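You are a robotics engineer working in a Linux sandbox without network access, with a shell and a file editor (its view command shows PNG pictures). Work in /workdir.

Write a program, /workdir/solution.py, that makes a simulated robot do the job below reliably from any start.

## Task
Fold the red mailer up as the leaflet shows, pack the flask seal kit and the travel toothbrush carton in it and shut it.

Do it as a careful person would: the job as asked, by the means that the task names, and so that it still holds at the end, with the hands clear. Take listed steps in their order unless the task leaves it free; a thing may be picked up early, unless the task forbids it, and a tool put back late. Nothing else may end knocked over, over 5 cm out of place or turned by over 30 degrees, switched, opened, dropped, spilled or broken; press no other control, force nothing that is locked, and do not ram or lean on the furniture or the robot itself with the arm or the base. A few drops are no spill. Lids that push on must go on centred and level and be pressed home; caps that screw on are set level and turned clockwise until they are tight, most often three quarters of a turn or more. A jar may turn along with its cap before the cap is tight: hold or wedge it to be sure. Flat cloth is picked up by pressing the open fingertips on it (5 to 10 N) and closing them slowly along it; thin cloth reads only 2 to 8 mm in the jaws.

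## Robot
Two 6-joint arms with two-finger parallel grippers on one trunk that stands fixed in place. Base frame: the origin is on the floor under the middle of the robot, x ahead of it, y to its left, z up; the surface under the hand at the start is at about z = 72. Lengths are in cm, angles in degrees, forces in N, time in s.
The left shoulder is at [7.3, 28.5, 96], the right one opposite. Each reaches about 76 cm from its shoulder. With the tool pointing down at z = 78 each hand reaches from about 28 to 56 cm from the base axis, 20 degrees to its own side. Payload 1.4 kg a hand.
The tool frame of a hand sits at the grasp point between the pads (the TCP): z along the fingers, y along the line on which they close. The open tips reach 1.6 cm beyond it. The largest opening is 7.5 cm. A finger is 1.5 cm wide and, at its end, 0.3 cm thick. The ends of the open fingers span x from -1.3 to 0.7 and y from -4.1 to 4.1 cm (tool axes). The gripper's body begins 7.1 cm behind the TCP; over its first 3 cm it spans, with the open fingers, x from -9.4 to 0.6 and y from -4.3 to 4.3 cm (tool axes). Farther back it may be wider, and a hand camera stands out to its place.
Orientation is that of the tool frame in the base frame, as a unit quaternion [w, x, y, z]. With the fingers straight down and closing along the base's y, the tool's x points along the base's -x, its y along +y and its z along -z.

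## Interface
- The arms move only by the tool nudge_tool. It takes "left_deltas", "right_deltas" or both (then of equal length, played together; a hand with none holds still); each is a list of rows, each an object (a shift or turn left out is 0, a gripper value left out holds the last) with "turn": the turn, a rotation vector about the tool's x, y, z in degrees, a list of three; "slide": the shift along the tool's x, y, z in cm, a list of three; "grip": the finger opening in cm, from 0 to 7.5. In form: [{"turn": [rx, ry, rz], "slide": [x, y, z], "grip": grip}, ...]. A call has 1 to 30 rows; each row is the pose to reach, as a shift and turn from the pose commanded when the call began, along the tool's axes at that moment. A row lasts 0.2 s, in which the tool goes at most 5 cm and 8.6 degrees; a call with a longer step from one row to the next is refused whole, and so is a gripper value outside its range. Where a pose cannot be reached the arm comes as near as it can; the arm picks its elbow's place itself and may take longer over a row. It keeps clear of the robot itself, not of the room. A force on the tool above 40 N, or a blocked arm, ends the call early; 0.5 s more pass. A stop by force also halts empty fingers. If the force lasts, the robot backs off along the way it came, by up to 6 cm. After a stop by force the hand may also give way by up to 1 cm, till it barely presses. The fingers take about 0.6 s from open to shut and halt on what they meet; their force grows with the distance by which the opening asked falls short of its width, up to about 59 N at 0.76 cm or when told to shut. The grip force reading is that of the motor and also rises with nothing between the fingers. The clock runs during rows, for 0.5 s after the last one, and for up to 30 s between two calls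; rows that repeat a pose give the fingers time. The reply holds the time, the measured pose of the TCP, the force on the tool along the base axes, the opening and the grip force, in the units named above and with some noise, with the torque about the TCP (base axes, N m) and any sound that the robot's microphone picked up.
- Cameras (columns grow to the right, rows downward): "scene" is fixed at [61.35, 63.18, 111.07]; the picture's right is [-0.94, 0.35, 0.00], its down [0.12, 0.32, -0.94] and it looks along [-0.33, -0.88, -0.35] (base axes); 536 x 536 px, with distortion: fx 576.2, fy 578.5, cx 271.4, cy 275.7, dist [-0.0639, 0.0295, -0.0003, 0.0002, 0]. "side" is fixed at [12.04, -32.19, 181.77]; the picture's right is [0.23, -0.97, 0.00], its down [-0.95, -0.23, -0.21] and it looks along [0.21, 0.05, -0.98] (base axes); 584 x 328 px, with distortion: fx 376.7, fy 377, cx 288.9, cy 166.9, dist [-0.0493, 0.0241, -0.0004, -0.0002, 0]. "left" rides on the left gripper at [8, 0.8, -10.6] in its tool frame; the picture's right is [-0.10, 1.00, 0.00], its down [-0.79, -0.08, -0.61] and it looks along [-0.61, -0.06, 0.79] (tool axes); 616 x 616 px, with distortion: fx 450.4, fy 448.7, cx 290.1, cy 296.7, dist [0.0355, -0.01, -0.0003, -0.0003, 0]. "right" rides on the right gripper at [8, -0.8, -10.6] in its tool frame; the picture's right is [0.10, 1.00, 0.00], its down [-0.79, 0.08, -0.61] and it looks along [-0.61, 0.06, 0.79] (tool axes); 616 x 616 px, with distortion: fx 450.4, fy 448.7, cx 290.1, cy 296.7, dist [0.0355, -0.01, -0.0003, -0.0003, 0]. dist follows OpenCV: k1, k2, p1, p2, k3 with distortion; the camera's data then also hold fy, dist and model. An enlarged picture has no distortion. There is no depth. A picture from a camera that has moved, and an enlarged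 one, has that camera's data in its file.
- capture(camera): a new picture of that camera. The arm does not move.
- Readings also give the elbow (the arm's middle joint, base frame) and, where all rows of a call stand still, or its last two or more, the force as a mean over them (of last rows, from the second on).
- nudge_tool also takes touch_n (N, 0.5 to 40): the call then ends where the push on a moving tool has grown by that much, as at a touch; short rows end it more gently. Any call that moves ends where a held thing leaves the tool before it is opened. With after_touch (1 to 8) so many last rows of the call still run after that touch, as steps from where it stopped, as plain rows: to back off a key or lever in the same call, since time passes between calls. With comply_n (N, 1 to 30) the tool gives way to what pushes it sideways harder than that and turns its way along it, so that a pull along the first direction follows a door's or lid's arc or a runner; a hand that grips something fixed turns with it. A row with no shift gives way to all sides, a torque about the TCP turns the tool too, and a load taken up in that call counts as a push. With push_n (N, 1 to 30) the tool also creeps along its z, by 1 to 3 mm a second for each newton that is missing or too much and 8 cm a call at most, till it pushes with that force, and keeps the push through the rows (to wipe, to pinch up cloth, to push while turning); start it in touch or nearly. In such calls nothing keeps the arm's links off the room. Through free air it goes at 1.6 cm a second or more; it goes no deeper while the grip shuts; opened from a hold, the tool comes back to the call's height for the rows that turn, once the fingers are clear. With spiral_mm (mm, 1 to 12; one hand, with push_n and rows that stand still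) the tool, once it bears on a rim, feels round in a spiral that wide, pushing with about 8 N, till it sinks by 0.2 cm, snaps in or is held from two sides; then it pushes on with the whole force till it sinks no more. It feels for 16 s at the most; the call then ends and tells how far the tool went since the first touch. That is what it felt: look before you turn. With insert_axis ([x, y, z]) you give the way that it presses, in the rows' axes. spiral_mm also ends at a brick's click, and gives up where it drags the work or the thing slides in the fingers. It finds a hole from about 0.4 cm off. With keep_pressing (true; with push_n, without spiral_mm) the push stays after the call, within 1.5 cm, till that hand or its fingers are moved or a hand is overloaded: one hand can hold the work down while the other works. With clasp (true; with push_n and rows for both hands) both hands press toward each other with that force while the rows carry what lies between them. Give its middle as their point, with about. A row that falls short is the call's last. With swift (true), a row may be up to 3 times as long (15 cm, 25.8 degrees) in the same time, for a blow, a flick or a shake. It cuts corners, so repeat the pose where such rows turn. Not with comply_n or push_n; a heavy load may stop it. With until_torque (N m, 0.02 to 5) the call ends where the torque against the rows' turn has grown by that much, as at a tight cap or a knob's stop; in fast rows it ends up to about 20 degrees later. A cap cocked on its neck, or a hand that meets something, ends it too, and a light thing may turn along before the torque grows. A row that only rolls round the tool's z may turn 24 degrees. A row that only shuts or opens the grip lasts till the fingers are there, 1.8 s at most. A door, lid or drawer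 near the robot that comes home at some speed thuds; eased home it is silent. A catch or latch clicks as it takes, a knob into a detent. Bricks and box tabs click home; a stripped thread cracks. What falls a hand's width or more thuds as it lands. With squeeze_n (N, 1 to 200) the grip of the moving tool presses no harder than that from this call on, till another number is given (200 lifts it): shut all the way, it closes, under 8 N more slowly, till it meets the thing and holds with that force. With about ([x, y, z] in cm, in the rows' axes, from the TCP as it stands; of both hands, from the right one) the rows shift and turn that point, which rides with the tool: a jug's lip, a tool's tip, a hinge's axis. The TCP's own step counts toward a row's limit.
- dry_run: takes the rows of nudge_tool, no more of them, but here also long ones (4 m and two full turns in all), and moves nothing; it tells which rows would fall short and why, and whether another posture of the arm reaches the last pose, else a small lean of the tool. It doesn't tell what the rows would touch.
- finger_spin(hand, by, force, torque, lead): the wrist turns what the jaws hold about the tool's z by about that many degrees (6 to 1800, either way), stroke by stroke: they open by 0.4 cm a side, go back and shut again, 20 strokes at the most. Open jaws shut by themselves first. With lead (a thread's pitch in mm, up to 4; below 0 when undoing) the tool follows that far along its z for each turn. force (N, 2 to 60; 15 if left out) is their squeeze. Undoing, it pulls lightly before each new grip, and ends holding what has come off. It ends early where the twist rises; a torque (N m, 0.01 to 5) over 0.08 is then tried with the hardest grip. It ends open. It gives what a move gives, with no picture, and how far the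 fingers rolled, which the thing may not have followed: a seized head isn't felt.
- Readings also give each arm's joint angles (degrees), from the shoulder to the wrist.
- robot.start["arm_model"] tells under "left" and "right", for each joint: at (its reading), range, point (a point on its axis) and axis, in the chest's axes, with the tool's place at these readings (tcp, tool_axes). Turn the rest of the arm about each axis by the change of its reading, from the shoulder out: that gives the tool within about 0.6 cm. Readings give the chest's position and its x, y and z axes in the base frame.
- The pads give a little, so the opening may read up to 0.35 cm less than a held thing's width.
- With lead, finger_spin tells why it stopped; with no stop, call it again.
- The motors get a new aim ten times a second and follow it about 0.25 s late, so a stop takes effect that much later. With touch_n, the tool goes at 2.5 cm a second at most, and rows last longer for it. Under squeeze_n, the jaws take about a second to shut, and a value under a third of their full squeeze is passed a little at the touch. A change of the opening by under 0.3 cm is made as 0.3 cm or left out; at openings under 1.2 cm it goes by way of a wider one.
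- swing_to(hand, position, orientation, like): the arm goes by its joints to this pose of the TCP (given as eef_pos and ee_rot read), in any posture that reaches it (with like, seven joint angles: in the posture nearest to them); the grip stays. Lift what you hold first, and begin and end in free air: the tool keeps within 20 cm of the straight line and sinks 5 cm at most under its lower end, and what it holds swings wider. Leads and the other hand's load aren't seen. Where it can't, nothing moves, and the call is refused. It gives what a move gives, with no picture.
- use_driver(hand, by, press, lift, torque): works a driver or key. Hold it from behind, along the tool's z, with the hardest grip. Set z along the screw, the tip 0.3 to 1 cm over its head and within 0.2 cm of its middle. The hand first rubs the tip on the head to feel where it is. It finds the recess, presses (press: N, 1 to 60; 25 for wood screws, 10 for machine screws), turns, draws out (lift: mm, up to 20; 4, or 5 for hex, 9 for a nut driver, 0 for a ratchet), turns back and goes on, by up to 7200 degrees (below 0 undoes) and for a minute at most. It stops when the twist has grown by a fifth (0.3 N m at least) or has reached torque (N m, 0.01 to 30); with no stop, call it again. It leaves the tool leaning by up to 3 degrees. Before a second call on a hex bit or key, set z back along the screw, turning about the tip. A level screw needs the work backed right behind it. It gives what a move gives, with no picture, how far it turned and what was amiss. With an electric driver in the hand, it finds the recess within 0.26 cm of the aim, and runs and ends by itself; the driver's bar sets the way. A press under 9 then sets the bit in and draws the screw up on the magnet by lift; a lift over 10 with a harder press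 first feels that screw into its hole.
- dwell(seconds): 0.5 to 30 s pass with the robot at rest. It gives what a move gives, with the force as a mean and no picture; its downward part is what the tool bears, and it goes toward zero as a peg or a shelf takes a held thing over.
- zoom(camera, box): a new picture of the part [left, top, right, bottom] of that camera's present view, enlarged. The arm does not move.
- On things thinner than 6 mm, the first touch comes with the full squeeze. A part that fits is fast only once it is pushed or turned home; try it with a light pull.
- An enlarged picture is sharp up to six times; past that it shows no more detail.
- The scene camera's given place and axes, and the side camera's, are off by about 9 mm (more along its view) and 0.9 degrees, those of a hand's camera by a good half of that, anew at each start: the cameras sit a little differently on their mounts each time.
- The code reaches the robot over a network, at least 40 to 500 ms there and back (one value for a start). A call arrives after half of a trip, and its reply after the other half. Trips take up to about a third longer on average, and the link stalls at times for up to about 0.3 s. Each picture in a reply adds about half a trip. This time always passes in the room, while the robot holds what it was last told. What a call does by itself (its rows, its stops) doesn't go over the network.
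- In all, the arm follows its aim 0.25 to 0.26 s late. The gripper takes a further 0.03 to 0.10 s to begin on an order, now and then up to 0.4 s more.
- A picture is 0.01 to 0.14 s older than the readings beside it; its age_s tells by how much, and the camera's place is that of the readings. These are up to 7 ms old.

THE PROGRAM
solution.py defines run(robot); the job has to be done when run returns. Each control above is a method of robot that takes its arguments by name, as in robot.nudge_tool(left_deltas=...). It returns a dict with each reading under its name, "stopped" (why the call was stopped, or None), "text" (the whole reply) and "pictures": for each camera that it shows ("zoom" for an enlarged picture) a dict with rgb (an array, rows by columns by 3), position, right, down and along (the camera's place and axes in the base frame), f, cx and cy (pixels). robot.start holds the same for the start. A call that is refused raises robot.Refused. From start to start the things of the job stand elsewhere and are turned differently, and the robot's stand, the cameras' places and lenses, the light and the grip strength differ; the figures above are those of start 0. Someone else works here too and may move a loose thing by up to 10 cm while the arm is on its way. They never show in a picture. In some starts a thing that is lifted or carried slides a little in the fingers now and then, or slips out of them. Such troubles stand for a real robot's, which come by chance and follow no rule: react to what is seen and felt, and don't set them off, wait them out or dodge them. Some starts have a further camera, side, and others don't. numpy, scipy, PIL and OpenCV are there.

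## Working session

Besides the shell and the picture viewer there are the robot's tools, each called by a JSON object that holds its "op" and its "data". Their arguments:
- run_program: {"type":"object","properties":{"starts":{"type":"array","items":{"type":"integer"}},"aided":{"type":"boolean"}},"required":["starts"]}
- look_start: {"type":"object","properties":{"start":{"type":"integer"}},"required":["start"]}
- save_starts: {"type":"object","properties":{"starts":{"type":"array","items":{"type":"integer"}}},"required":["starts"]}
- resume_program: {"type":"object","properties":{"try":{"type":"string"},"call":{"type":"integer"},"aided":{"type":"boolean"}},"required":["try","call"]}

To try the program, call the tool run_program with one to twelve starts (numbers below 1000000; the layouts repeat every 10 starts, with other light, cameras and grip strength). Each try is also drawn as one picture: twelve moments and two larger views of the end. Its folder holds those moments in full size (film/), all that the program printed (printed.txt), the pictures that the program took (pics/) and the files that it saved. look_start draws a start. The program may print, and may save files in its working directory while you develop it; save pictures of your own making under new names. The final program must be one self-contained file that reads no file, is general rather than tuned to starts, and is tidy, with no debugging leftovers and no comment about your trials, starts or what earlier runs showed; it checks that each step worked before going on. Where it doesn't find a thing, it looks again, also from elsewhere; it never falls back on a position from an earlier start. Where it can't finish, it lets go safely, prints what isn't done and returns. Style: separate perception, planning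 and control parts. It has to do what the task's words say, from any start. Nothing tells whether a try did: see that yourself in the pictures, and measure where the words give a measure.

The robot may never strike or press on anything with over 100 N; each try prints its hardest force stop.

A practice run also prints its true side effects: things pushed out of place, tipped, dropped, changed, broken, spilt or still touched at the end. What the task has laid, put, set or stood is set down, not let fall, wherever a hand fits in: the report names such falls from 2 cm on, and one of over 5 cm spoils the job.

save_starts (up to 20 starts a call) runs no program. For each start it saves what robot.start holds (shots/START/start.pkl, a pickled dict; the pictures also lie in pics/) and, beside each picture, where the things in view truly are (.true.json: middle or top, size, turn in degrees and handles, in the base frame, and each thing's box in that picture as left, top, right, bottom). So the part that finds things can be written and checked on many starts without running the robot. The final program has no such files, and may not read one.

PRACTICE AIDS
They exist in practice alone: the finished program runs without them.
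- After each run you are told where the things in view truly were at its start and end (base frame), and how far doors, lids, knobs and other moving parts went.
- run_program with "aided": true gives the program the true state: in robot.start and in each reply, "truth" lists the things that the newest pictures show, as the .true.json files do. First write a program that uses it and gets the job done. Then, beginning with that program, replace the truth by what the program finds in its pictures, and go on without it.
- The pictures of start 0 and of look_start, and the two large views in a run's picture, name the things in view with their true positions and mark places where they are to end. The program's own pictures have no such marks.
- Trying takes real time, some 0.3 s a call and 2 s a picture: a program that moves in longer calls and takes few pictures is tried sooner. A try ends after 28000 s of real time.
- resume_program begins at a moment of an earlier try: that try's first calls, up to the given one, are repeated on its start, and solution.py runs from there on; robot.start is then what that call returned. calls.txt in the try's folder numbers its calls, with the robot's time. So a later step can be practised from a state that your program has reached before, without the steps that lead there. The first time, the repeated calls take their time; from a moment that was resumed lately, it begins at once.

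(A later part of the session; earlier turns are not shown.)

```bash
cd /workdir; wc -l src/*.py; ls; ls dev; cat src/j_job.py
```

```text
   119 src/a_geom.py
   211 src/b_robot.py
   105 src/c_box.py
   419 src/d_see.py
   114 src/e_plan.py
   178 src/f_rig.py
   287 src/g_moves.py
   120 src/h_look.py
   138 src/i_skills.py
   479 src/j_job.py
  2170 total
__pycache__
dev
mont.py
pics
runs
shots
solution.py
src
start0
summ.py
a1.py
a2.py
a3.py
a4.py
base0.py
cam.py
e1.py
e10.py
e11.py
e12.py
e13.py
e14.py
e15.py
e16.py
e17.py
e18.py
e19.py
e2.py
e20.py
e21.py
e3.py
e4.py
e5.py
e6.py
e7.py
e8.py
e9.py
ed.py
geo.py
items.py
l2
l3
lg
lib_body.py
lib_box.py
lib_exp.py
lib_fit0.py
lib_geom.py
lv
lw
mk
mk.sh
mk2.sh
mock.py
mock2.py
mock3.py
rect.py
rl.py
s4.py
t_chk.py
t_dp.py
t_dp2.py
t_env.py
t_look.py
t_see.py
tools.py
v.py
vl.py
x_pic.py
x_shim.py
y_drag.py
y_ears.py
y_items.py
y_lid.py
y_side.py
y_walls.py
z_dev.py


# ===========================================================================
# The job
# ===========================================================================

Station = namedtuple('Station', 'place slack')
SIDEWAYS = Station((43, 9, 178), (2.0, 3.0, 5.0))
FACING = Station((41, 0, -90), (1.2, 2.5, 4.0))
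SLANTED = Station((40.5, -1, -62), (1.5, 2.5, 5.0))

# How far the hand leans outward behind a wall that is bent by 45, 110 and 150 degrees.
FRONT_LEANS, BACK_LEANS = (50, 45, 45), (58, 43, 28)

# Postures of the hand (lean outward, lean backward, bearing of the camera) by how far a panel is bent.
EAR_POSTURES = {
    'back': {-5: (36, -6, -180), 20: (40, 0, -168), 45: (46, 0, -156), 70: (46, -6, -153), 140: (46, -30, -153)},
    'front': {-15: (26, -22, -125), 20: (34, -30, -125), 45: (48, -24, -125), 70: (55, -16, -125), 140: (55, 5, -125)}}
SIDE_POSTURES = {45: (50, -10, -90), 90: (35, -16, -90), 135: (15, -20, -90), 175: (0, -20, -90)}
WING_POSTURES = {0: (60, 0, -125), 30: (60, 3, -118), 60: (60, -10, -120), 120: (60, -30, -120), 150: (52, -48, -132)}

# By the lid's angle as it is leant forward: how far the flap gives under the nearer finger, and the jaws' opening.
RIDE = {-12: (0, 1.9), 0: (9, 2.0), 12: (15, 2.2), 24: (16, 2.6), 36: (12, 3.0), 47: (5, 3.0)}


class Job:
    """The steps of the leaflet; each is looked over, and done again if need be."""

    def __init__(self, robot):
        self.room = Room()
        self.rig = Rig(robot, self.room)
        self.eyes = Lookout(self.rig)

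    @property
    def box(self):
        return self.room.mailer

    def expect(self, **angles):
        self.room.mailer = self.box.bent(**angles)

    def until(self, done, action, tries=3, **doubts):
        """Do something, then look, until it is done; `doubts` name the creases that it may leave anywhere."""
        reason = 'it would not stay'
        for attempt in range(tries):
            if done():
                return
            try:
                action(attempt)
            except Trouble as trouble:
                reason = str(trouble)
                back_off(self.rig)
            self.eyes.mailer(**doubts)
        if not done():
            raise Trouble(reason)

    def steps(self):
        return [('finding the things', self.eyes.survey), ('making room', self.make_room),
                ('raising the front and back walls', self.raise_walls), ('folding the ears in', self.fold_ears),
                ('rolling the side walls over', self.roll_sides), ('packing', self.pack),
                ('bending the wings and the tuck flap', self.bend_lid), ('shutting the lid', self.shut)]

    # --- carrying the two articles ---

    def _carry(self, article, goals, height):
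        """Take an article to one of its goals, coming down on it from that height."""
        rig, room = self.rig, self.room
        item = room.items[article]
        arm, grasp, goal = plan_carry(room.without(article), rig.arms, item, goals)
        rig.park(rig.other(arm))
        lead = hover(rig, arm, item, grasp)
        if not self.eyes.still_there(arm, article):
            rig.move(arm, shifted(arm.aim, 3 * UP))
            raise Trouble('the %s has been moved' % article.name)
        held = pick_up(rig, arm, item, grasp, lead)
        del room.items[article]
        try:
            kept = set_down(rig, arm, goal @ held, height)
        except Trouble:
            set_down(rig, arm, item.pose @ held, 0.7)
            raise
        if not kept:
            raise Trouble('the %s has slipped out of the fingers' % article.name)
        return Item(goal, item.size)

    def _put_aside(self, article, _):
        places = parking_places(self.room.without(article), self.room.items[article])
        self.room.items[article] = self._carry(article, places, 0.7)

    def make_room(self):
        for article in (KIT, CARTON):
            self.until(lambda: is_aside(self.eyes.item(article), self.box), partial(self._put_aside, article), 5)

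    # --- moving the mailer ---

    def _at(self, station):
        x, y, yaw = station.place
        return (np.abs([self.box.x - x, self.box.y - y, wrap(self.box.yaw - yaw)]) < station.slack).all()

    def _drag(self, _):
        rig = self.rig
        way, strokes = plan_drag(self.room, rig.arms, SIDEWAYS.place)

        def outside(arm, box, T, out, up):
            return shifted(T, out * box.pose[:3, :3] @ strokes[arm][0].outward + up * UP)

        for arm in rig.arms:
            rig.park(arm)
        for arm, (_, poses) in strokes.items():
            arm.point = TIP
            rig.go(arm, outside(arm, way[0], poses[0], 1.5, 3), 0.0)
        rig.play({arm: [outside(arm, way[0], poses[0], 1.5, 0.5),
                        Step(outside(arm, way[0], poses[0], 1.5, 0), None, -1.5 * UP)]
                  for arm, (_, poses) in strokes.items()}, hold=1, speed=6)
        paths = {}
        for arm, (_, poses) in strokes.items():
            points = apply(poses, TIP)
            ahead = unit(np.gradient(points, axis=0) * (1, 1, 0) + 1e-6)
            ahead[0] = 0
            across = unit(apply(strokes[rig.other(arm)][1], TIP) - points)
            paths[arm] = [Step(T, None, push) for T, push in zip(poses, 2 * across + 1.5 * ahead - UP)]
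        rig.play(paths, speed=6, hold=2)
        self.room.mailer = way[-1]
        rig.play({arm: [shifted(arm.aim, (apply(arm.aim, TIP) - apply(arm.pose, TIP)) * (1, 1, 0))]
                  for arm in strokes}, speed=4, hold=2)
        rig.play({arm: [Step(outside(arm, way[-1], arm.pose, 1.1, 0), None, (0, 0, 0)),
                        outside(arm, way[-1], arm.pose, 1.6, 4)] for arm in strokes})

    def _turn(self, station, _):
        rig = self.rig
        arm, grasp, poses = plan_turn(self.room, rig.arms, station.place)
        rig.park(rig.other(arm))
        grip_card(rig, arm, poses[0] @ grasp, 14)
        held = inv(poses[0]) @ arm.aim
        rig.move(arm, *shifted(poses @ held, 0.4 * UP), speed=8, turn=24)
        rig.settle(arm, poses[-1] @ held, 0.2, 1)
        self.room.mailer = self.box.at(*poses[-1][:2, 3], bearing(*poses[-1][:2, 0]))
        release_card(rig, arm)

    def bring_to(self, station):
        self.until(lambda: self._at(station), partial(self._turn, station), 4)

    # --- leaflet 2: front and back walls ---

    def _loosen(self, attempt):
        """Give both creases enough of a set for a fingertip to get under the front wall and under the lid."""
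        rig, worker, holder = self.rig, self.rig.left, self.rig.right
        flank = Flank(self.box, 1)
        front = Crease(flank, (2.7, -5.15), (0, -1), 0)
        rig.park(worker)
        hold_down(rig, holder, flank, (10, 30, 0), (0, 8.5, CARD))
        if self.box.angles['back'] < 7:
            pry(rig, worker, Crease(flank, (0, 5.15), (0, -1), 0), 15.8, 44 + 6 * attempt)
        self.expect(base=10, back=10)
        scoop(rig, worker, front, 6.3, 0.2)
        let_go(rig, holder)
        hold_down(rig, holder, flank, (10, 35, 0), (2.7, 1.0, CARD))
        self.expect(front=25)
        sweep(rig, worker, front, 5.2, FRONT_LEANS, 15, 58)
        spring_back(rig, worker, front, 5.2, FRONT_LEANS, 58)
        let_go(rig, holder)

    def _raise_back(self, attempt):
        rig, worker, holder = self.rig, self.rig.right, self.rig.left
        rig.park(worker)
        hold_down(rig, holder, Flank(self.box, 1), (0, -55, 0), (0, -2, CARD), 7 * sind(self.box.angles['base']))
        self.expect(base=0)
        crease, worker.point = Crease(Flank(self.eyes.mailer(worker, back=4), 1), (0, 5.15), (0, 1), 0), TIP
        rig.go(worker, crease.rest(55, 26, 2), 0.0)
        lead = rig.settle(worker, crease.rest(55, 23, 0.5), 0.2, 1)
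        rig.move(worker, *[shifted(crease.rest(55, r, w), lead) for r, w in ((21.5, 0.4), (19, 0.7))], speed=5, hold=1)
        way = ((15, 19), (30, 18.5), (43, 18), (55, 17), (63, 15), (68, 13), (72, 9), (72, 6.3))
        rig.move(worker, *[Step(crease.behind(55, a, r), None, 25 / r * crease.radial(a + 90)) for a, r in way], speed=8)
        self.expect(back=86, back_earL=-14, back_earR=-14)
        crease_wall(rig, worker, crease, 5.6, BACK_LEANS, 72)
        let_go(rig, holder, 5)

    def _raise_front(self, attempt):
        rig, worker, holder = self.rig, self.rig.left, self.rig.right
        rig.park(worker)
        hold_down(rig, holder, Flank(self.box, 1), (30, -8, 0), (5.5, 2.6, CARD))
        crease = Crease(Flank(self.eyes.mailer(worker), 1), (2.7, -5.15), (0, -1), 0)
        scoop(rig, worker, crease, 6.3, 0.4)
        self.expect(front=86, front_earL=-14, front_earR=-14)
        crease_wall(rig, worker, crease, 5.2, FRONT_LEANS, 15)
        let_go(rig, holder, 1)

    def raise_walls(self):
        def bent(name):
            return self.box.angles[name]

        self.until(lambda: self._at(SIDEWAYS), self._drag, 5)
        self.until(lambda: bent('back') > 4 and bent('front') > 12, self._loosen, base=8, back=8, front=12)
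        self.until(lambda: bent('back') > 70, self._raise_back, base=2, back=10, back_earL=6, back_earR=6)
        self.until(lambda: bent('front') > 70, self._raise_front, front=10, front_earL=6, front_earR=6)

    # --- leaflet 3: ears ---

    def _fold_ear(self, side, wall, attempt):
        rig, worker, holder = self.rig, self.rig.on_side(side), self.rig.on_side(-side)
        rig.park(worker)
        hold_down(rig, holder, Flank(self.box, -side), (25, -25, -90), (3, 0.2 if wall == 'back' else -1.7, CARD))
        box = self.eyes.mailer(worker)
        flank = Flank(box, side)
        ear = wall + '_ear' + flank.letter
        start = min(box.angles[ear] - 5 * attempt, 60)

        def at(angle, force, off):
            leaning = np.interp(angle, (95, 140), (86, 66)) if force else box.angles[wall]
            leaning = np.interp(angle - start, (0, 15), (box.angles[wall], leaning))
            return pushing(box.bent(**{ear: angle, wall: leaning}), ear, (12.7 * side, 9.3 if wall == 'back' else -9.3),
                           flank.axes(*between(angle, EAR_POSTURES[wall])), force, off)

        fold_in(rig, worker, flank, at, start, 146 if wall == 'back' else 137, 2.4)
        self.expect(**{ear: 83, wall: 65})
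        let_go(rig, holder, 6)

    def fold_ears(self):
        for side, letter in ((1, 'R'), (-1, 'L')):
            for wall in ('back', 'front'):
                ear = wall + '_ear' + letter
                self.bring_to(FACING)
                self.until(lambda: self.box.angles[ear] > 65, partial(self._fold_ear, side, wall), **{ear: 12, wall: 10})

    # --- leaflet 4 and 5: side walls ---

    def _hold_front(self, holder):
        """Grip the front wall; returns a function for the holder's step that leans the wall and presses it down."""
        box = self.box
        grasp = wall_grasp(self.room, -4.6 * holder.side, -35 * holder.side, 90 + 90 * holder.side)
        grip_card(self.rig, holder, box.pose @ grasp, 30)
        held = inv(box.frames()['front']) @ holder.aim
        return lambda lean, force: Step(box.bent(front=lean).frames()['front'] @ held, None, -force * UP)

    def _right_back_wall(self, arm):
        """Push the back wall upright by a wing of the lid: its ear would be in the way of the side wall's top."""
        box, flank = self.box, Flank(self.box, -arm.side)

        def at(angle, force=0.0, off=0.0):
            return pushing(box.bent(back=angle), 'wing' + flank.letter, (11.5 * flank.side, 16.8),
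                           flank.axes(60, -15, -160), force, off)

        start, arm.point = box.angles['back'] - 2, TIP
        self.rig.go(arm, shifted(at(start, 0, 1.2).pose, flank.vector(4, 0, 1)), 0.0)
        self.rig.move(arm, at(start, 0, 1.2), *[at(a, 1) for a in np.linspace(start, 94, 4)], speed=7, hold=2)
        self.rig.move(arm, at(79), shifted(at(79).pose, flank.vector(5, 0, 1)))
        self.expect(back=87)

    def _rolling(self, side, angle, force=1.0, off=0.0):
        """The fingertip's step behind the inner wall when a straight side panel has been rolled by that angle."""
        flank, curl = Flank(self.box, side), max(angle - 90, 0)
        outer, top, inner = flank.side_wall
        box = self.box.bent(**{outer: min(angle, 90), top: 0.6 * curl, inner: 0.4 * curl})
        R, opening = flank.axes(*between(angle, SIDE_POSTURES)), np.interp(angle, (125, 170), (0, 7.4))
        step = pushing(box, inner, (20.2 * side, -2.2), R, np.interp(angle, (80, 100), (1.5, 3.3)), off, opening,
                       pad_point(R, opening, flank.vector(-1, 0, 0)))
        drag = np.interp(angle, (90, 130), (0, 1.5)) * side * box.frames()[inner][:3, 0]
        return step._replace(push=force * (step.push + drag))

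    def _raising(self, side, angle, force=1.0, off=0.0):
        """The step of the open jaws round a curled side panel whose outer wall has been raised by that angle."""
        flank = Flank(self.box, side)
        lean, opening = between(angle, {25: (52, 7.4), 55: (45, 7.4), 90: (24, 5.8)})
        R, outer = flank.axes(lean, -18, -90), flank.side_wall[0]
        return pushing(self.box.bent(**{outer: angle}), outer, (14.6 * side, -2.2), R, 3 * force, off, opening,
                       pad_point(R, opening, flank.vector(1, 0, 0)))

    def _lift_side(self, side, holding):
        """Tip the mailer so that a fingertip gets under the side panel, and bend that until it stays off the table."""
        rig, worker, holder = self.rig, self.rig.on_side(side), self.rig.on_side(-side)
        flank, worker.point = Flank(self.box, side), TIP
        crease = Crease(flank, (9.84, -2.2), (1, 0), -90, -10)
        rig.go(worker, crease.rest(50, 15.5, 2), 0.0)
        lead = rig.settle(worker, crease.rest(50, 14.8, 0.5), 0.2, 1)
        tipped = shifted(turn_about(flank.point(-23, 0, 0), flank.vector(0, -side, 0), 3), 0.6 * UP)
        rig.move(holder, holding(84, 0), tipped @ holding(82, 0).pose, speed=5, hold=2)
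        rig.move(worker, *[shifted(crease.rest(50, r, 0.3), lead) for r in (13.5, 10.6)], speed=5, hold=1)
        rig.move(holder, holding(84, 3), holding(87, 12), speed=5, hold=2)
        rig.move(worker, *[self._rolling(side, a) for a in (15, 28, 41, 54)], speed=7, hold=2)
        rig.wait(4)
        rig.move(worker, *[self._rolling(side, a, 0) for a in (37, 26, 17)], speed=7)
        rig.move(worker, shifted(worker.aim, flank.vector(5, 0, 0.5)))
        self.expect(**{flank.side_wall[0]: 23})

    def _roll_over(self, side):
        """Roll the side wall over the ears, then pinch it and stroke it down, which draws the tab into its slot."""
        rig, worker, flank = self.rig, self.rig.on_side(side), Flank(self.box, side)
        outer, top, inner = flank.side_wall
        start, curled = self.box.angles[outer], self.box.angles[top] + self.box.angles[inner] > 50
        lead, end = (self._raising, 90) if curled else (self._rolling, 175)

        def over(u, height, opening, force):
            return Step(flank.tip((0, -20, -90), (u, -2.2, height)), opening, -force * UP)

        first, worker.point, clicks = lead(side, start, 0, 0.8), TIP, rig.clicks
        rig.go(worker, shifted(first.pose, flank.vector(4, 0, 2)), first.grip)
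        rig.move(worker, first, *[lead(side, a) for a in np.linspace(start, end, 26)], speed=6, hold=2)
        rig.move(worker, over(8.2, 4.8, 5.2, 3) if curled else over(9.65, 5, 7.4, 3), speed=5, hold=1)
        rig.wait(15)
        rig.move(worker, over(9.0, 3.5, 4.6, 3) if curled else over(9.65, 3.5, 6, 3), over(9.65, 2, 3.6, 3),
                 speed=5, hold=1)
        if worker.miss() > 1.3:
            raise Trouble('the inner wall has slipped from under the finger')
        self.expect(**{outer: 90, top: 75, inner: 103, 'front_ear' + flank.letter: 89, 'back_ear' + flank.letter: 89})
        for _ in range(3):
            rig.move(worker, over(9.5, 3.2, 1.5, 0), hold=1)
            rig.pinch(worker, 20)
            if not 2.5 * CARD < worker.opening < 5 * CARD:
                raise Trouble('the fingers have not closed round the side wall')
            rig.move(worker, over(9.5, 2.8, None, 18), over(9.5, 2.2, None, 26), hold=1, speed=3)
            rig.release(worker, worker.opening + 0.7)
            if rig.clicks > clicks:
                break
        rig.move(worker, over(9.5, 2.5, 3.0, 0), hold=2)
        rig.move(worker, over(9.5, 8.5, None, 0))

    def _press_home(self, side, along, force):
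        rig, worker = self.rig, self.rig.on_side(side)
        T, worker.point = Flank(self.box, side).tip((5, -8, 0), (9.3, along, 6.7)), TIP
        rig.go(worker, shifted(T, 2 * UP), 0.0)
        lead = rig.settle(worker, shifted(T, 0.7 * UP), 0.15, 2)
        rig.move(worker, Step(shifted(T, lead), None, -force * UP), hold=2)
        let_go(rig, worker, 2)

    def _is_rolled(self, side):
        return self.box.angles[Flank(self.box, side).side_wall[0]] > 80

    def _roll_side(self, side, attempt):
        rig, worker, holder = self.rig, self.rig.on_side(side), self.rig.on_side(-side)
        (outer, top, inner), clicks = Flank(self.box, side).side_wall, rig.clicks
        rig.park(worker)
        holding = self._hold_front(holder)
        rig.move(holder, holding(self.box.angles['front'], 6), holding(87, 12), speed=5, hold=2)
        self.expect(front=87)
        if self.box.angles[outer] < 14:
            self._lift_side(side, holding)
            if self.eyes.mailer(worker, **{outer: 8}).angles[outer] < 14:
                raise Trouble('the side panel has not come off the table')
        if not self._is_rolled(side):
            if not self._is_rolled(-side):
                self._right_back_wall(worker)
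            self._roll_over(side)
            self.eyes.mailer(worker, **{outer: 4, top: 4, inner: 8})
            if not self._is_rolled(side):
                raise Trouble('the side wall has sprung open')
        if rig.clicks == clicks and not self._is_rolled(-side):
            self._right_back_wall(worker)
        self._press_home(side, (-0.5, 0.5, -1.5)[attempt % 3], 14 if rig.clicks > clicks else 21)
        self.expect(front=88, back=88, **{top: 92, inner: 87})
        release_card(rig, holder)

    def roll_sides(self):
        for side, letter in ((-1, 'L'), (1, 'R')):
            self.bring_to(FACING)
            clicks = self.rig.clicks
            self.until(lambda: self.rig.clicks > clicks and self._is_rolled(side), partial(self._roll_side, side), 4,
                       **{'outer' + letter: 4, 'inner' + letter: 8, 'front': 4, 'back': 4})

    # --- packing ---

    def _put_in(self, article, yaws, _):
        item, floor = self.eyes.item(article), CARD + sum(self.room.packed.values())
        self._carry(article, [self.box.pose @ pose(rot(UP, yaw), (0, v, floor + item.size[2] / 2))
                              for v in (0.1, -0.4) for yaw in yaws], 7.3 - floor)

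    def pack(self):
        for article, yaws in ((KIT, (90, -90)), (CARTON, (0, 180))):
            self.bring_to(FACING)
            self.until(lambda: article not in self.room.items and self.eyes.shows_inside(article),
                       partial(self._put_in, article, yaws), 6)
            self.room.packed[article] = article.size[2]

    # --- leaflet 6: wings and tuck flap ---

    def _fold_wing(self, side, attempt):
        rig, worker, holder = self.rig, self.rig.on_side(side), self.rig.on_side(-side)
        rig.park(worker)
        rig.move(holder, self._hold_front(holder)(self.box.angles['front'], 12), hold=1)
        box, flank = self.box, Flank(self.box, side)
        wing = 'wing' + flank.letter

        def at(angle, force, off):
            return pushing(box.bent(**{wing: angle, 'lid': box.angles['lid'] + 5 * cosd(angle) * (force > 0)}), wing,
                           (12.5 * side, 16.8), flank.axes(*between(angle, WING_POSTURES)), force, off)

        fold_in(rig, worker, flank, at, max(box.angles[wing] - 10, 0), 148 + 6 * attempt, 3.4)
        self.expect(**{wing: 88})
        release_card(rig, holder)

    def _bend_flap(self, _):
        """Take the flap by its faces and turn it over; the lid is pushed back meanwhile, to spare the wrist."""
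        rig, worker, holder = self.rig, self.rig.left, self.rig.right
        rig.park(worker)
        rig.move(holder, self._hold_front(holder)(self.box.angles['front'], 15), hold=1)
        box = self.box
        grip_card(rig, worker, box.pose @ face_grasp(box, 'flap', (-3, 23.6), -40, 180), 40)
        held = inv(box.frames()['flap']) @ worker.aim

        def at(flap, lid, force):
            frames = box.bent(flap=flap, lid=lid).frames()
            return Step(frames['flap'] @ held, None, -force * frames['lid'][:3, 2])

        rig.move(worker, *[at(box.angles['flap'] + s * (118 - box.angles['flap']), -30 * s, 4.5 * s)
                           for s in np.linspace(0, 1, 5)[1:]], speed=5, hold=3)
        rig.wait(10)
        rig.move(worker, at(100, -24, 2), at(75, -15, 0), at(66, -10, 0), speed=5, hold=2)
        self.expect(flap=65, lid=-11)
        release_card(rig, worker)
        release_card(rig, holder)

    def bend_lid(self):
        for side, wing in ((1, 'wingR'), (-1, 'wingL')):
            self.bring_to(FACING)
            self.until(lambda: self.box.angles[wing] > 80, partial(self._fold_wing, side), lid=3, **{wing: 10})
        self.bring_to(FACING)
        self.until(lambda: self.box.angles['flap'] > 48, self._bend_flap, lid=8, flap=12)

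    # --- leaflet 7: lid ---

    def _over_lid(self, pitch):
        """The left hand's axes for work on the lid, with the wrist leant toward the mailer's front by that angle."""
        flank = Flank(self.box, -1)
        return rot(flank.vector(-1, 0, 0), pitch) @ flank.axes(27, 0, 0)

    def _riding(self, lid, flap, opening, force):
        """The step in which the fingertips bear on the lid and on its flap, either side of their crease."""
        R = self._over_lid(max(lid + flap / 2 - 90, -15))
        return Step(astride(self.box.bent(flap=flap, lid=lid), R, opening, 0), opening, -force * UP)

    def _pressing(self, lid, pitch=3, opening=6.8, force=4.0, off=0.0):
        """The step in which the farther finger presses on the lid."""
        R = self._over_lid(pitch)
        T = against(self.box.bent(lid=lid), 'lid', (0, 17), R, opening, pad_point(R, opening, self.box.pose[:3, 1]))
        return Step(shifted(T, off * UP), opening, -force * UP)

    def _tuck_in(self, worker):
        """Lean the lid forward, pinch the flap against it, and lower the two until the flap's edge is inside."""
        rig, lid, flap = self.rig, self.box.angles['lid'], self.box.angles['flap']
        first = self._riding(lid, flap, between(lid, RIDE)[1], 0)
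        rig.go(worker, shifted(first.pose, 3 * UP), first.grip)
        rig.settle(worker, shifted(first.pose, 0.6 * UP), 0.15, 1)
        way = [(angle, flap + give, opening, 3) for angle, (give, opening) in RIDE.items() if angle > lid + 5]
        way += [(47, flap - 4, 5.2, 3), (47, flap - 3, min(7.4, 8.7 * cosd(flap / 2)), 3.5)]
        way += [(a, b, 8.7 * cosd(b / 2), 3.5) for a, b in ((47, 88), (47, 104), (47, 119), (57, 118), (67, 114))]
        lead = rig.track(worker, [self._riding(*point) for point in way], limit=1.2, speed=5)
        self.expect(lid=70, flap=107)
        rig.track(worker, [self._pressing(69, 22, 5.0), self._pressing(72, 12, 5.6)], 0.7 * lead, 1.2, speed=4)

    def _close(self, attempt):
        rig, worker = self.rig, self.rig.left
        rig.park(rig.right)
        worker.point = TIP
        if self.box.angles['lid'] < 56:
            self._tuck_in(worker)
        else:
            rig.go(worker, self._pressing(self.box.angles['lid'], off=2).pose, 6.8)
        rig.move(worker, self._pressing(max(78, self.box.angles['lid'])), self._pressing(90, force=6),
                 self._pressing(90, force=12 + 4 * attempt), speed=4, hold=2)
        rig.wait(5)
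        rig.move(worker, self._pressing(90, force=0), self._pressing(90, force=0, off=6))
        self.expect(lid=91, flap=88, wingL=89, wingR=89)

    def shut(self):
        self.bring_to(SLANTED)
        self.until(lambda: self.box.angles['lid'] > 85, self._close, 4, lid=15, flap=6)
        for arm in self.rig.arms:
            self.rig.park(arm)


def run(robot):
    job = Job(robot)
    steps = job.steps()
    for i, (_, step) in enumerate(steps):
        try:
            step()
        except Exception as trouble:
            back_off(job.rig)
            print('Stopped: %s. Not done: %s.' % (trouble, ', '.join(name for name, _ in steps[i:])))
            return
    print('The mailer is folded, packed and shut.')
```

```bash
cd /workdir; cat src/e_plan.py src/f_rig.py
```

```text
# ===========================================================================
# Planning: what the arms must keep clear of, and ways through it
# ===========================================================================

Step = namedtuple('Step', 'pose grip push', defaults=(None, None))


def box_gap(points, item):
    """Distance of points from a box."""
    return np.linalg.norm(np.maximum(np.abs(apply(inv(item.pose), points)) - np.multiply(item.size, 0.5), 0), axis=-1)


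# The robot's own stand, and the far right part of the table, where the leaflet leans on its easel.
KEEP_OUT = {'stand': Item(pose(p=(0, 0, 75)), (34.4, 108, 30)),
            'mast': Item(pose(p=(-4, 0, 110)), (20, 30, 60)),
            'leaflet': Item(on_table(65, -12, -17) @ pose(rot((0, 1, 0), 26)) @ pose(p=(20, -40, 16)), (40, 80, 32))}


class Room:
    """The mailer and the articles on the table as last seen, and the heights of those that are packed."""

    def __init__(self):
        self.mailer = None
        self.items = {}
        self.packed = {}
        self.table_x = 32.0

    def without(self, article):
        room = copy.copy(self)
        room.items = {other: item for other, item in self.items.items() if other != article}
        return room

    def gaps(self, points):
        """Distance of the points from each thing."""
        result = {'table': points[..., 2] - TABLE_Z}
        result.update({name: box_gap(points, item) for name, item in {**KEEP_OUT, **self.items}.items()})
        if self.mailer is not None:
            result.update(self.mailer.gaps(points))
        return result

    def clearance(self, arm, T, opening, other=None, skip=()):
        """The least gap between the arm and anything else, at each of the stacked poses T."""
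        centres = arm.balls(T, opening)
        least = (np.min([g for name, g in self.gaps(centres).items() if name not in skip], 0) - BALL_RADII).min(-1)
        if other is not None:
            least = np.minimum(least, arms_gap(centres, other.balls(other.pose, other.opening)) - ARMS_APART)
        return least


ARMS_APART = 1.0


def gap_to_leaflet(arm, T):
    return (box_gap(arm.balls(T, 0.0), KEEP_OUT['leaflet']) - BALL_RADII).min(-1)


def arms_gap(centres, others):
    a, b = centres[..., COARSE, :], others[..., COARSE, :]
    d = np.linalg.norm(a[..., :, None, :] - b[..., None, :, :], axis=-1)
    return (d - BALL_RADII[COARSE, None] - BALL_RADII[COARSE]).min((-1, -2))


COARSE = np.flatnonzero((BALL_RADII > 0.5) | (BALL_DEPTH > 1))
JOINT_REACH = np.array([0.8, 0.8, 0.7, 0.5, 0.4, 0.2])


def plan_transit(room, arm, other, goal, opening, berth=2.0):
    """Poses that lead the arm to the goal through free air, found by two trees that grow in joint space."""
    kin = arm.kin
    ends = [kin.solve(arm.aim), kin.solve(goal)]
    end_poses = kin.chain(ends)[0]
    skip = ['leaflet'] if gap_to_leaflet(arm, end_poses).min() < berth else []
    end_gaps = room.clearance(arm, end_poses, opening, other, skip)
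    least_margin = min(3.0, arm.margin(end_poses).min() - 0.5)

    def length(a, b):
        return np.abs(a - b) @ JOINT_REACH

    def line(a, b, step):
        return np.linspace(a, b, int(length(a, b) / step) + 2)[1:]

    def free(a, b):
        q = line(a, b, 2.0)
        T = kin.chain(q)[0]
        need = np.min([np.minimum(berth, g - 0.25 + 0.08 * length(q, e)) for g, e in zip(end_gaps, ends)], 0)
        return arm.margin(T).min() >= least_margin and (room.clearance(arm, T, opening, other, skip) >= need).all()

    def search():
        rng = np.random.default_rng(0)
        trees = [[[ends[0]]], [[ends[1]]]]
        for k in range(600):
            mine, theirs = trees[k % 2], trees[1 - k % 2]
            if k < 8:
                target = kin.solve(shifted(end_poses[k % 2], (6, 12, 20, 28)[k // 2] * unit((-(k // 4) / 2, 0, 1))))
            else:
                target = ends[0] + rng.uniform(-0.1, 1.1, 6) * (ends[1] - ends[0]) + rng.normal(0, 22, 6)
            branch = min(mine, key=lambda path: length(path[-1], target))
            target = branch[-1] + (target - branch[-1]) * min(1, 40 / (length(branch[-1], target) + 1e-6))
            if not free(branch[-1], target):
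                continue
            mine.append(branch + [target])
            for far in sorted(theirs, key=lambda path: length(path[-1], target))[:3]:
                if free(target, far[-1]):
                    return (mine[-1] + far[::-1])[::1 - 2 * (k % 2)]
        raise Trouble('no free way for the %s arm' % arm.name)

    path = ends if free(*ends) else search()
    i = 0
    while i < len(path) - 2:
        j = next(j for j in range(len(path) - 1, i, -1) if j == i + 1 or free(path[i], path[j]))
        path, i = path[:i + 1] + path[j:], i + 1
    return list(kin.chain(np.concatenate([line(a, b, 5.0) for a, b in zip(path, path[1:])]))[0][:-1]) + [goal]


# ===========================================================================
# Control
# ===========================================================================

def within_a_row(last, T):
    """T, or as much of the way to it as one row may go."""
    distance, angle = gap(last, T)
    return blend(last, T, 1 / max(1, distance / 4.8, angle / 8.3))


class Rig:
    """Plays true poses on the two soft arms."""

    ROW_TIME = 0.2

    def __init__(self, robot, room):
        self.robot, self.room = robot, room
        self.left, self.right = Arm('left', robot.start), Arm('right', robot.start)
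        self.arms = (self.left, self.right)
        self.adrift = set(self.arms)
        self.clicks = 0

    def other(self, arm):
        return self.left if arm is self.right else self.right

    def on_side(self, side):
        return self.right if side > 0 else self.left

    def call(self, control, **arguments):
        try:
            reply = getattr(self.robot, control)(**arguments)
        except self.robot.Refused as refusal:
            raise Trouble('%s was refused: %s' % (control, refusal))
        if 'left_eef_pos' in reply:
            for arm in self.arms:
                arm.read(reply)
        self.clicks += 'click' in str(reply.get('heard'))
        return reply

    def wait(self, seconds):
        self.call('dwell', seconds=seconds)

    def picture(self, camera):
        return Picture(self.call('capture', camera=camera)['pictures'][camera], self.arms, camera)

    def _rows(self, paths, speed, turn):
        """The steps of each arm, cut into rows that the arms play together."""
        rows = {arm: [Step(arm.aim, None, arm.push)] for arm in paths}
        for steps in zip(*paths.values()):
            legs, count = {}, 1
            for arm, step in zip(paths, steps):
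                last = rows[arm][-1]
                step = step if isinstance(step, Step) else Step(step)
                step = step._replace(push=last.push if step.push is None else np.asarray(step.push, float))
                distance, angle = gap(last.pose, step.pose)
                count = max(count, distance / speed / self.ROW_TIME, angle / turn / self.ROW_TIME,
                            np.linalg.norm(step.push - last.push) / 2.5)
                legs[arm] = last, step
            count = math.ceil(count - 1e-6)
            for arm, (last, step) in legs.items():
                rows[arm] += [Step(blend(last.pose, step.pose, s, arm.point), step.grip,
                                   last.push + s * (step.push - last.push)) for s in np.arange(1, count + 1) / count]
        return {arm: steps[1:] for arm, steps in rows.items()}

    def _send(self, rows, options):
        """One call; returns the reply. Any stop makes the robot forget what both arms were told."""
        arguments, orders = dict(options), {}
        for arm, steps in rows.items():
            deltas = arguments[arm.name + '_deltas'] = []
            order = arm.sent
            for step in steps:
                order = within_a_row(order, arm.order(step.pose, step.push))
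                orders[arm], D = (step, order), inv(arm.sent) @ order
                deltas.append({'slide': D[:3, 3].tolist(), 'turn': rotvec(D[:3, :3]).tolist()})
                if step.grip is not None:
                    deltas[-1]['grip'] = arm.grip = float(np.clip(step.grip, 0, FULL_OPEN))
        reply = self.call('nudge_tool', **arguments)
        for arm, (step, order) in orders.items():
            arm.sent, arm.aim, arm.push = order, step.pose, step.push
        return reply['stopped'] or ('out of reach' if 'out of reach' in reply['text'] else None)

    def play(self, paths, speed=12.0, turn=30.0, hold=0, slips=2, **options):
        """Lead one or both arms through their steps; card may slip in the fingers, any other stop is trouble."""
        rows = {arm: steps + steps[-1:] * hold for arm, steps in self._rows(paths, speed, turn).items()}
        for first in range(0, len(rows[next(iter(rows))]), 30):
            stop = self._send({arm: steps[first:first + 30] for arm, steps in rows.items()}, options)
            if not stop:
                continue
            waiting = {arm: [Step(arm.aim, None, arm.push)] for arm in self.arms if arm not in rows}
            for arm in self.arms:
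                arm.forget_aim()
                self.adrift.add(arm)
            row = re.search(r'row (\d+).*left the tool', stop)
            if not (row and slips):
                raise Trouble('the move ended early: %s' % stop)
            if waiting:
                self.play(waiting, slips=0)
            rest = {arm: steps[first + int(row.group(1)) - 1:] for arm, steps in rows.items()}
            return self.play(rest, speed, turn, 1, slips - 1, **options)

    def move(self, arm, *steps, **options):
        self.play({arm: steps}, **options)

    def relax(self, arm):
        """Stop pushing. This has to come before the fingers open, or the hand would fly on."""
        self.move(arm, Step(arm.aim, None, (0, 0, 0)), hold=2)

    def pinch(self, arm, squeeze):
        """Shut the fingers with that force, until they have come to rest."""
        self.move(arm, Step(arm.aim, 0.0), hold=4, squeeze_n=squeeze)
        for _ in range(6):
            before = arm.opening
            self.wait(0.5)
            if before - arm.opening < 0.05:
                break

    def release(self, arm, opening):
        self.relax(arm)
        self.move(arm, Step(arm.aim, opening), hold=2, squeeze_n=200)

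    def settle(self, arm, T, tolerance=0.1, tries=3):
        """Bring the working point to its place in T; returns how far the aim had to lead it."""
        lead = np.zeros(3)
        self.move(arm, T, hold=1)
        for _ in range(tries):
            miss = apply(T, arm.point) - apply(arm.pose, arm.point)
            if np.linalg.norm(miss) < tolerance:
                break
            lead += 0.8 * miss
            self.move(arm, shifted(T, lead), hold=1)
        return lead

    def track(self, arm, steps, lead=(0, 0, 0), limit=2.5, tolerance=0.3, **options):
        """Go through the steps one by one, leading the aim by what the working point has been falling short."""
        lead = np.array(lead, float)
        for step in steps:
            for _ in range(3):
                self.move(arm, step._replace(pose=shifted(step.pose, lead)), hold=1, **options)
                miss = apply(step.pose, arm.point) - apply(arm.pose, arm.point)
                lead += 0.7 * miss
                lead *= limit / max(limit, np.linalg.norm(lead))
                if np.linalg.norm(miss) < tolerance:
                    break
        return lead

    def _anchor(self, arm):
        """Tell the arm an absolute pose, so that what it was last told is known again."""
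        order = arm.order(arm.aim, arm.push)
        x, y, z, w = Rotation.from_matrix(order[:3, :3]).as_quat()
        self.call('swing_to', hand=arm.name, position=order[:3, 3].tolist(), orientation=[w, x, y, z],
                  like=np.insert(arm.q, 2, 0).tolist())
        arm.sent = order
        self.adrift.discard(arm)

    def go(self, arm, goal, grip=None, speed=18.0, hold=0):
        """Take the hand to a pose through free air; the fingers shut at the outset, and open once there is room."""
        if arm.margin(goal) < 0:
            raise Trouble('a pose is out of the %s arm\'s reach' % arm.name)
        if grip is not None and grip < arm.opening - 0.3:
            way = [arm.aim] + plan_transit(self.room, arm, self.other(arm), goal, grip)
        else:
            way = plan_transit(self.room, arm, self.other(arm), goal, arm.opening)
        grips = [grip] * len(way)
        if grip is not None and grip > arm.opening + 0.3:
            tight = np.flatnonzero(self.room.clearance(arm, np.array([arm.aim] + way), grip)[:-1] < 1)
            wait = tight[-1] + 1 if len(tight) else 0
            way, grips, hold = way + [goal], ([None] * wait + grips + [grip])[:len(way) + 1], max(hold, 2)
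        self.move(arm, *[Step(T, g, (0, 0, 0)) for T, g in zip(way, grips)], speed=speed, turn=36.0, hold=hold)
        if arm in self.adrift:
            self._anchor(arm)

    def park(self, arm):
        """Take a hand out of the other's way."""
        goal = placed(hand(0, 0, 180), TIP, (32, arm.side * 40, 90))
        if gap(arm.aim, goal)[0] > 1:
            self.go(arm, goal)
```

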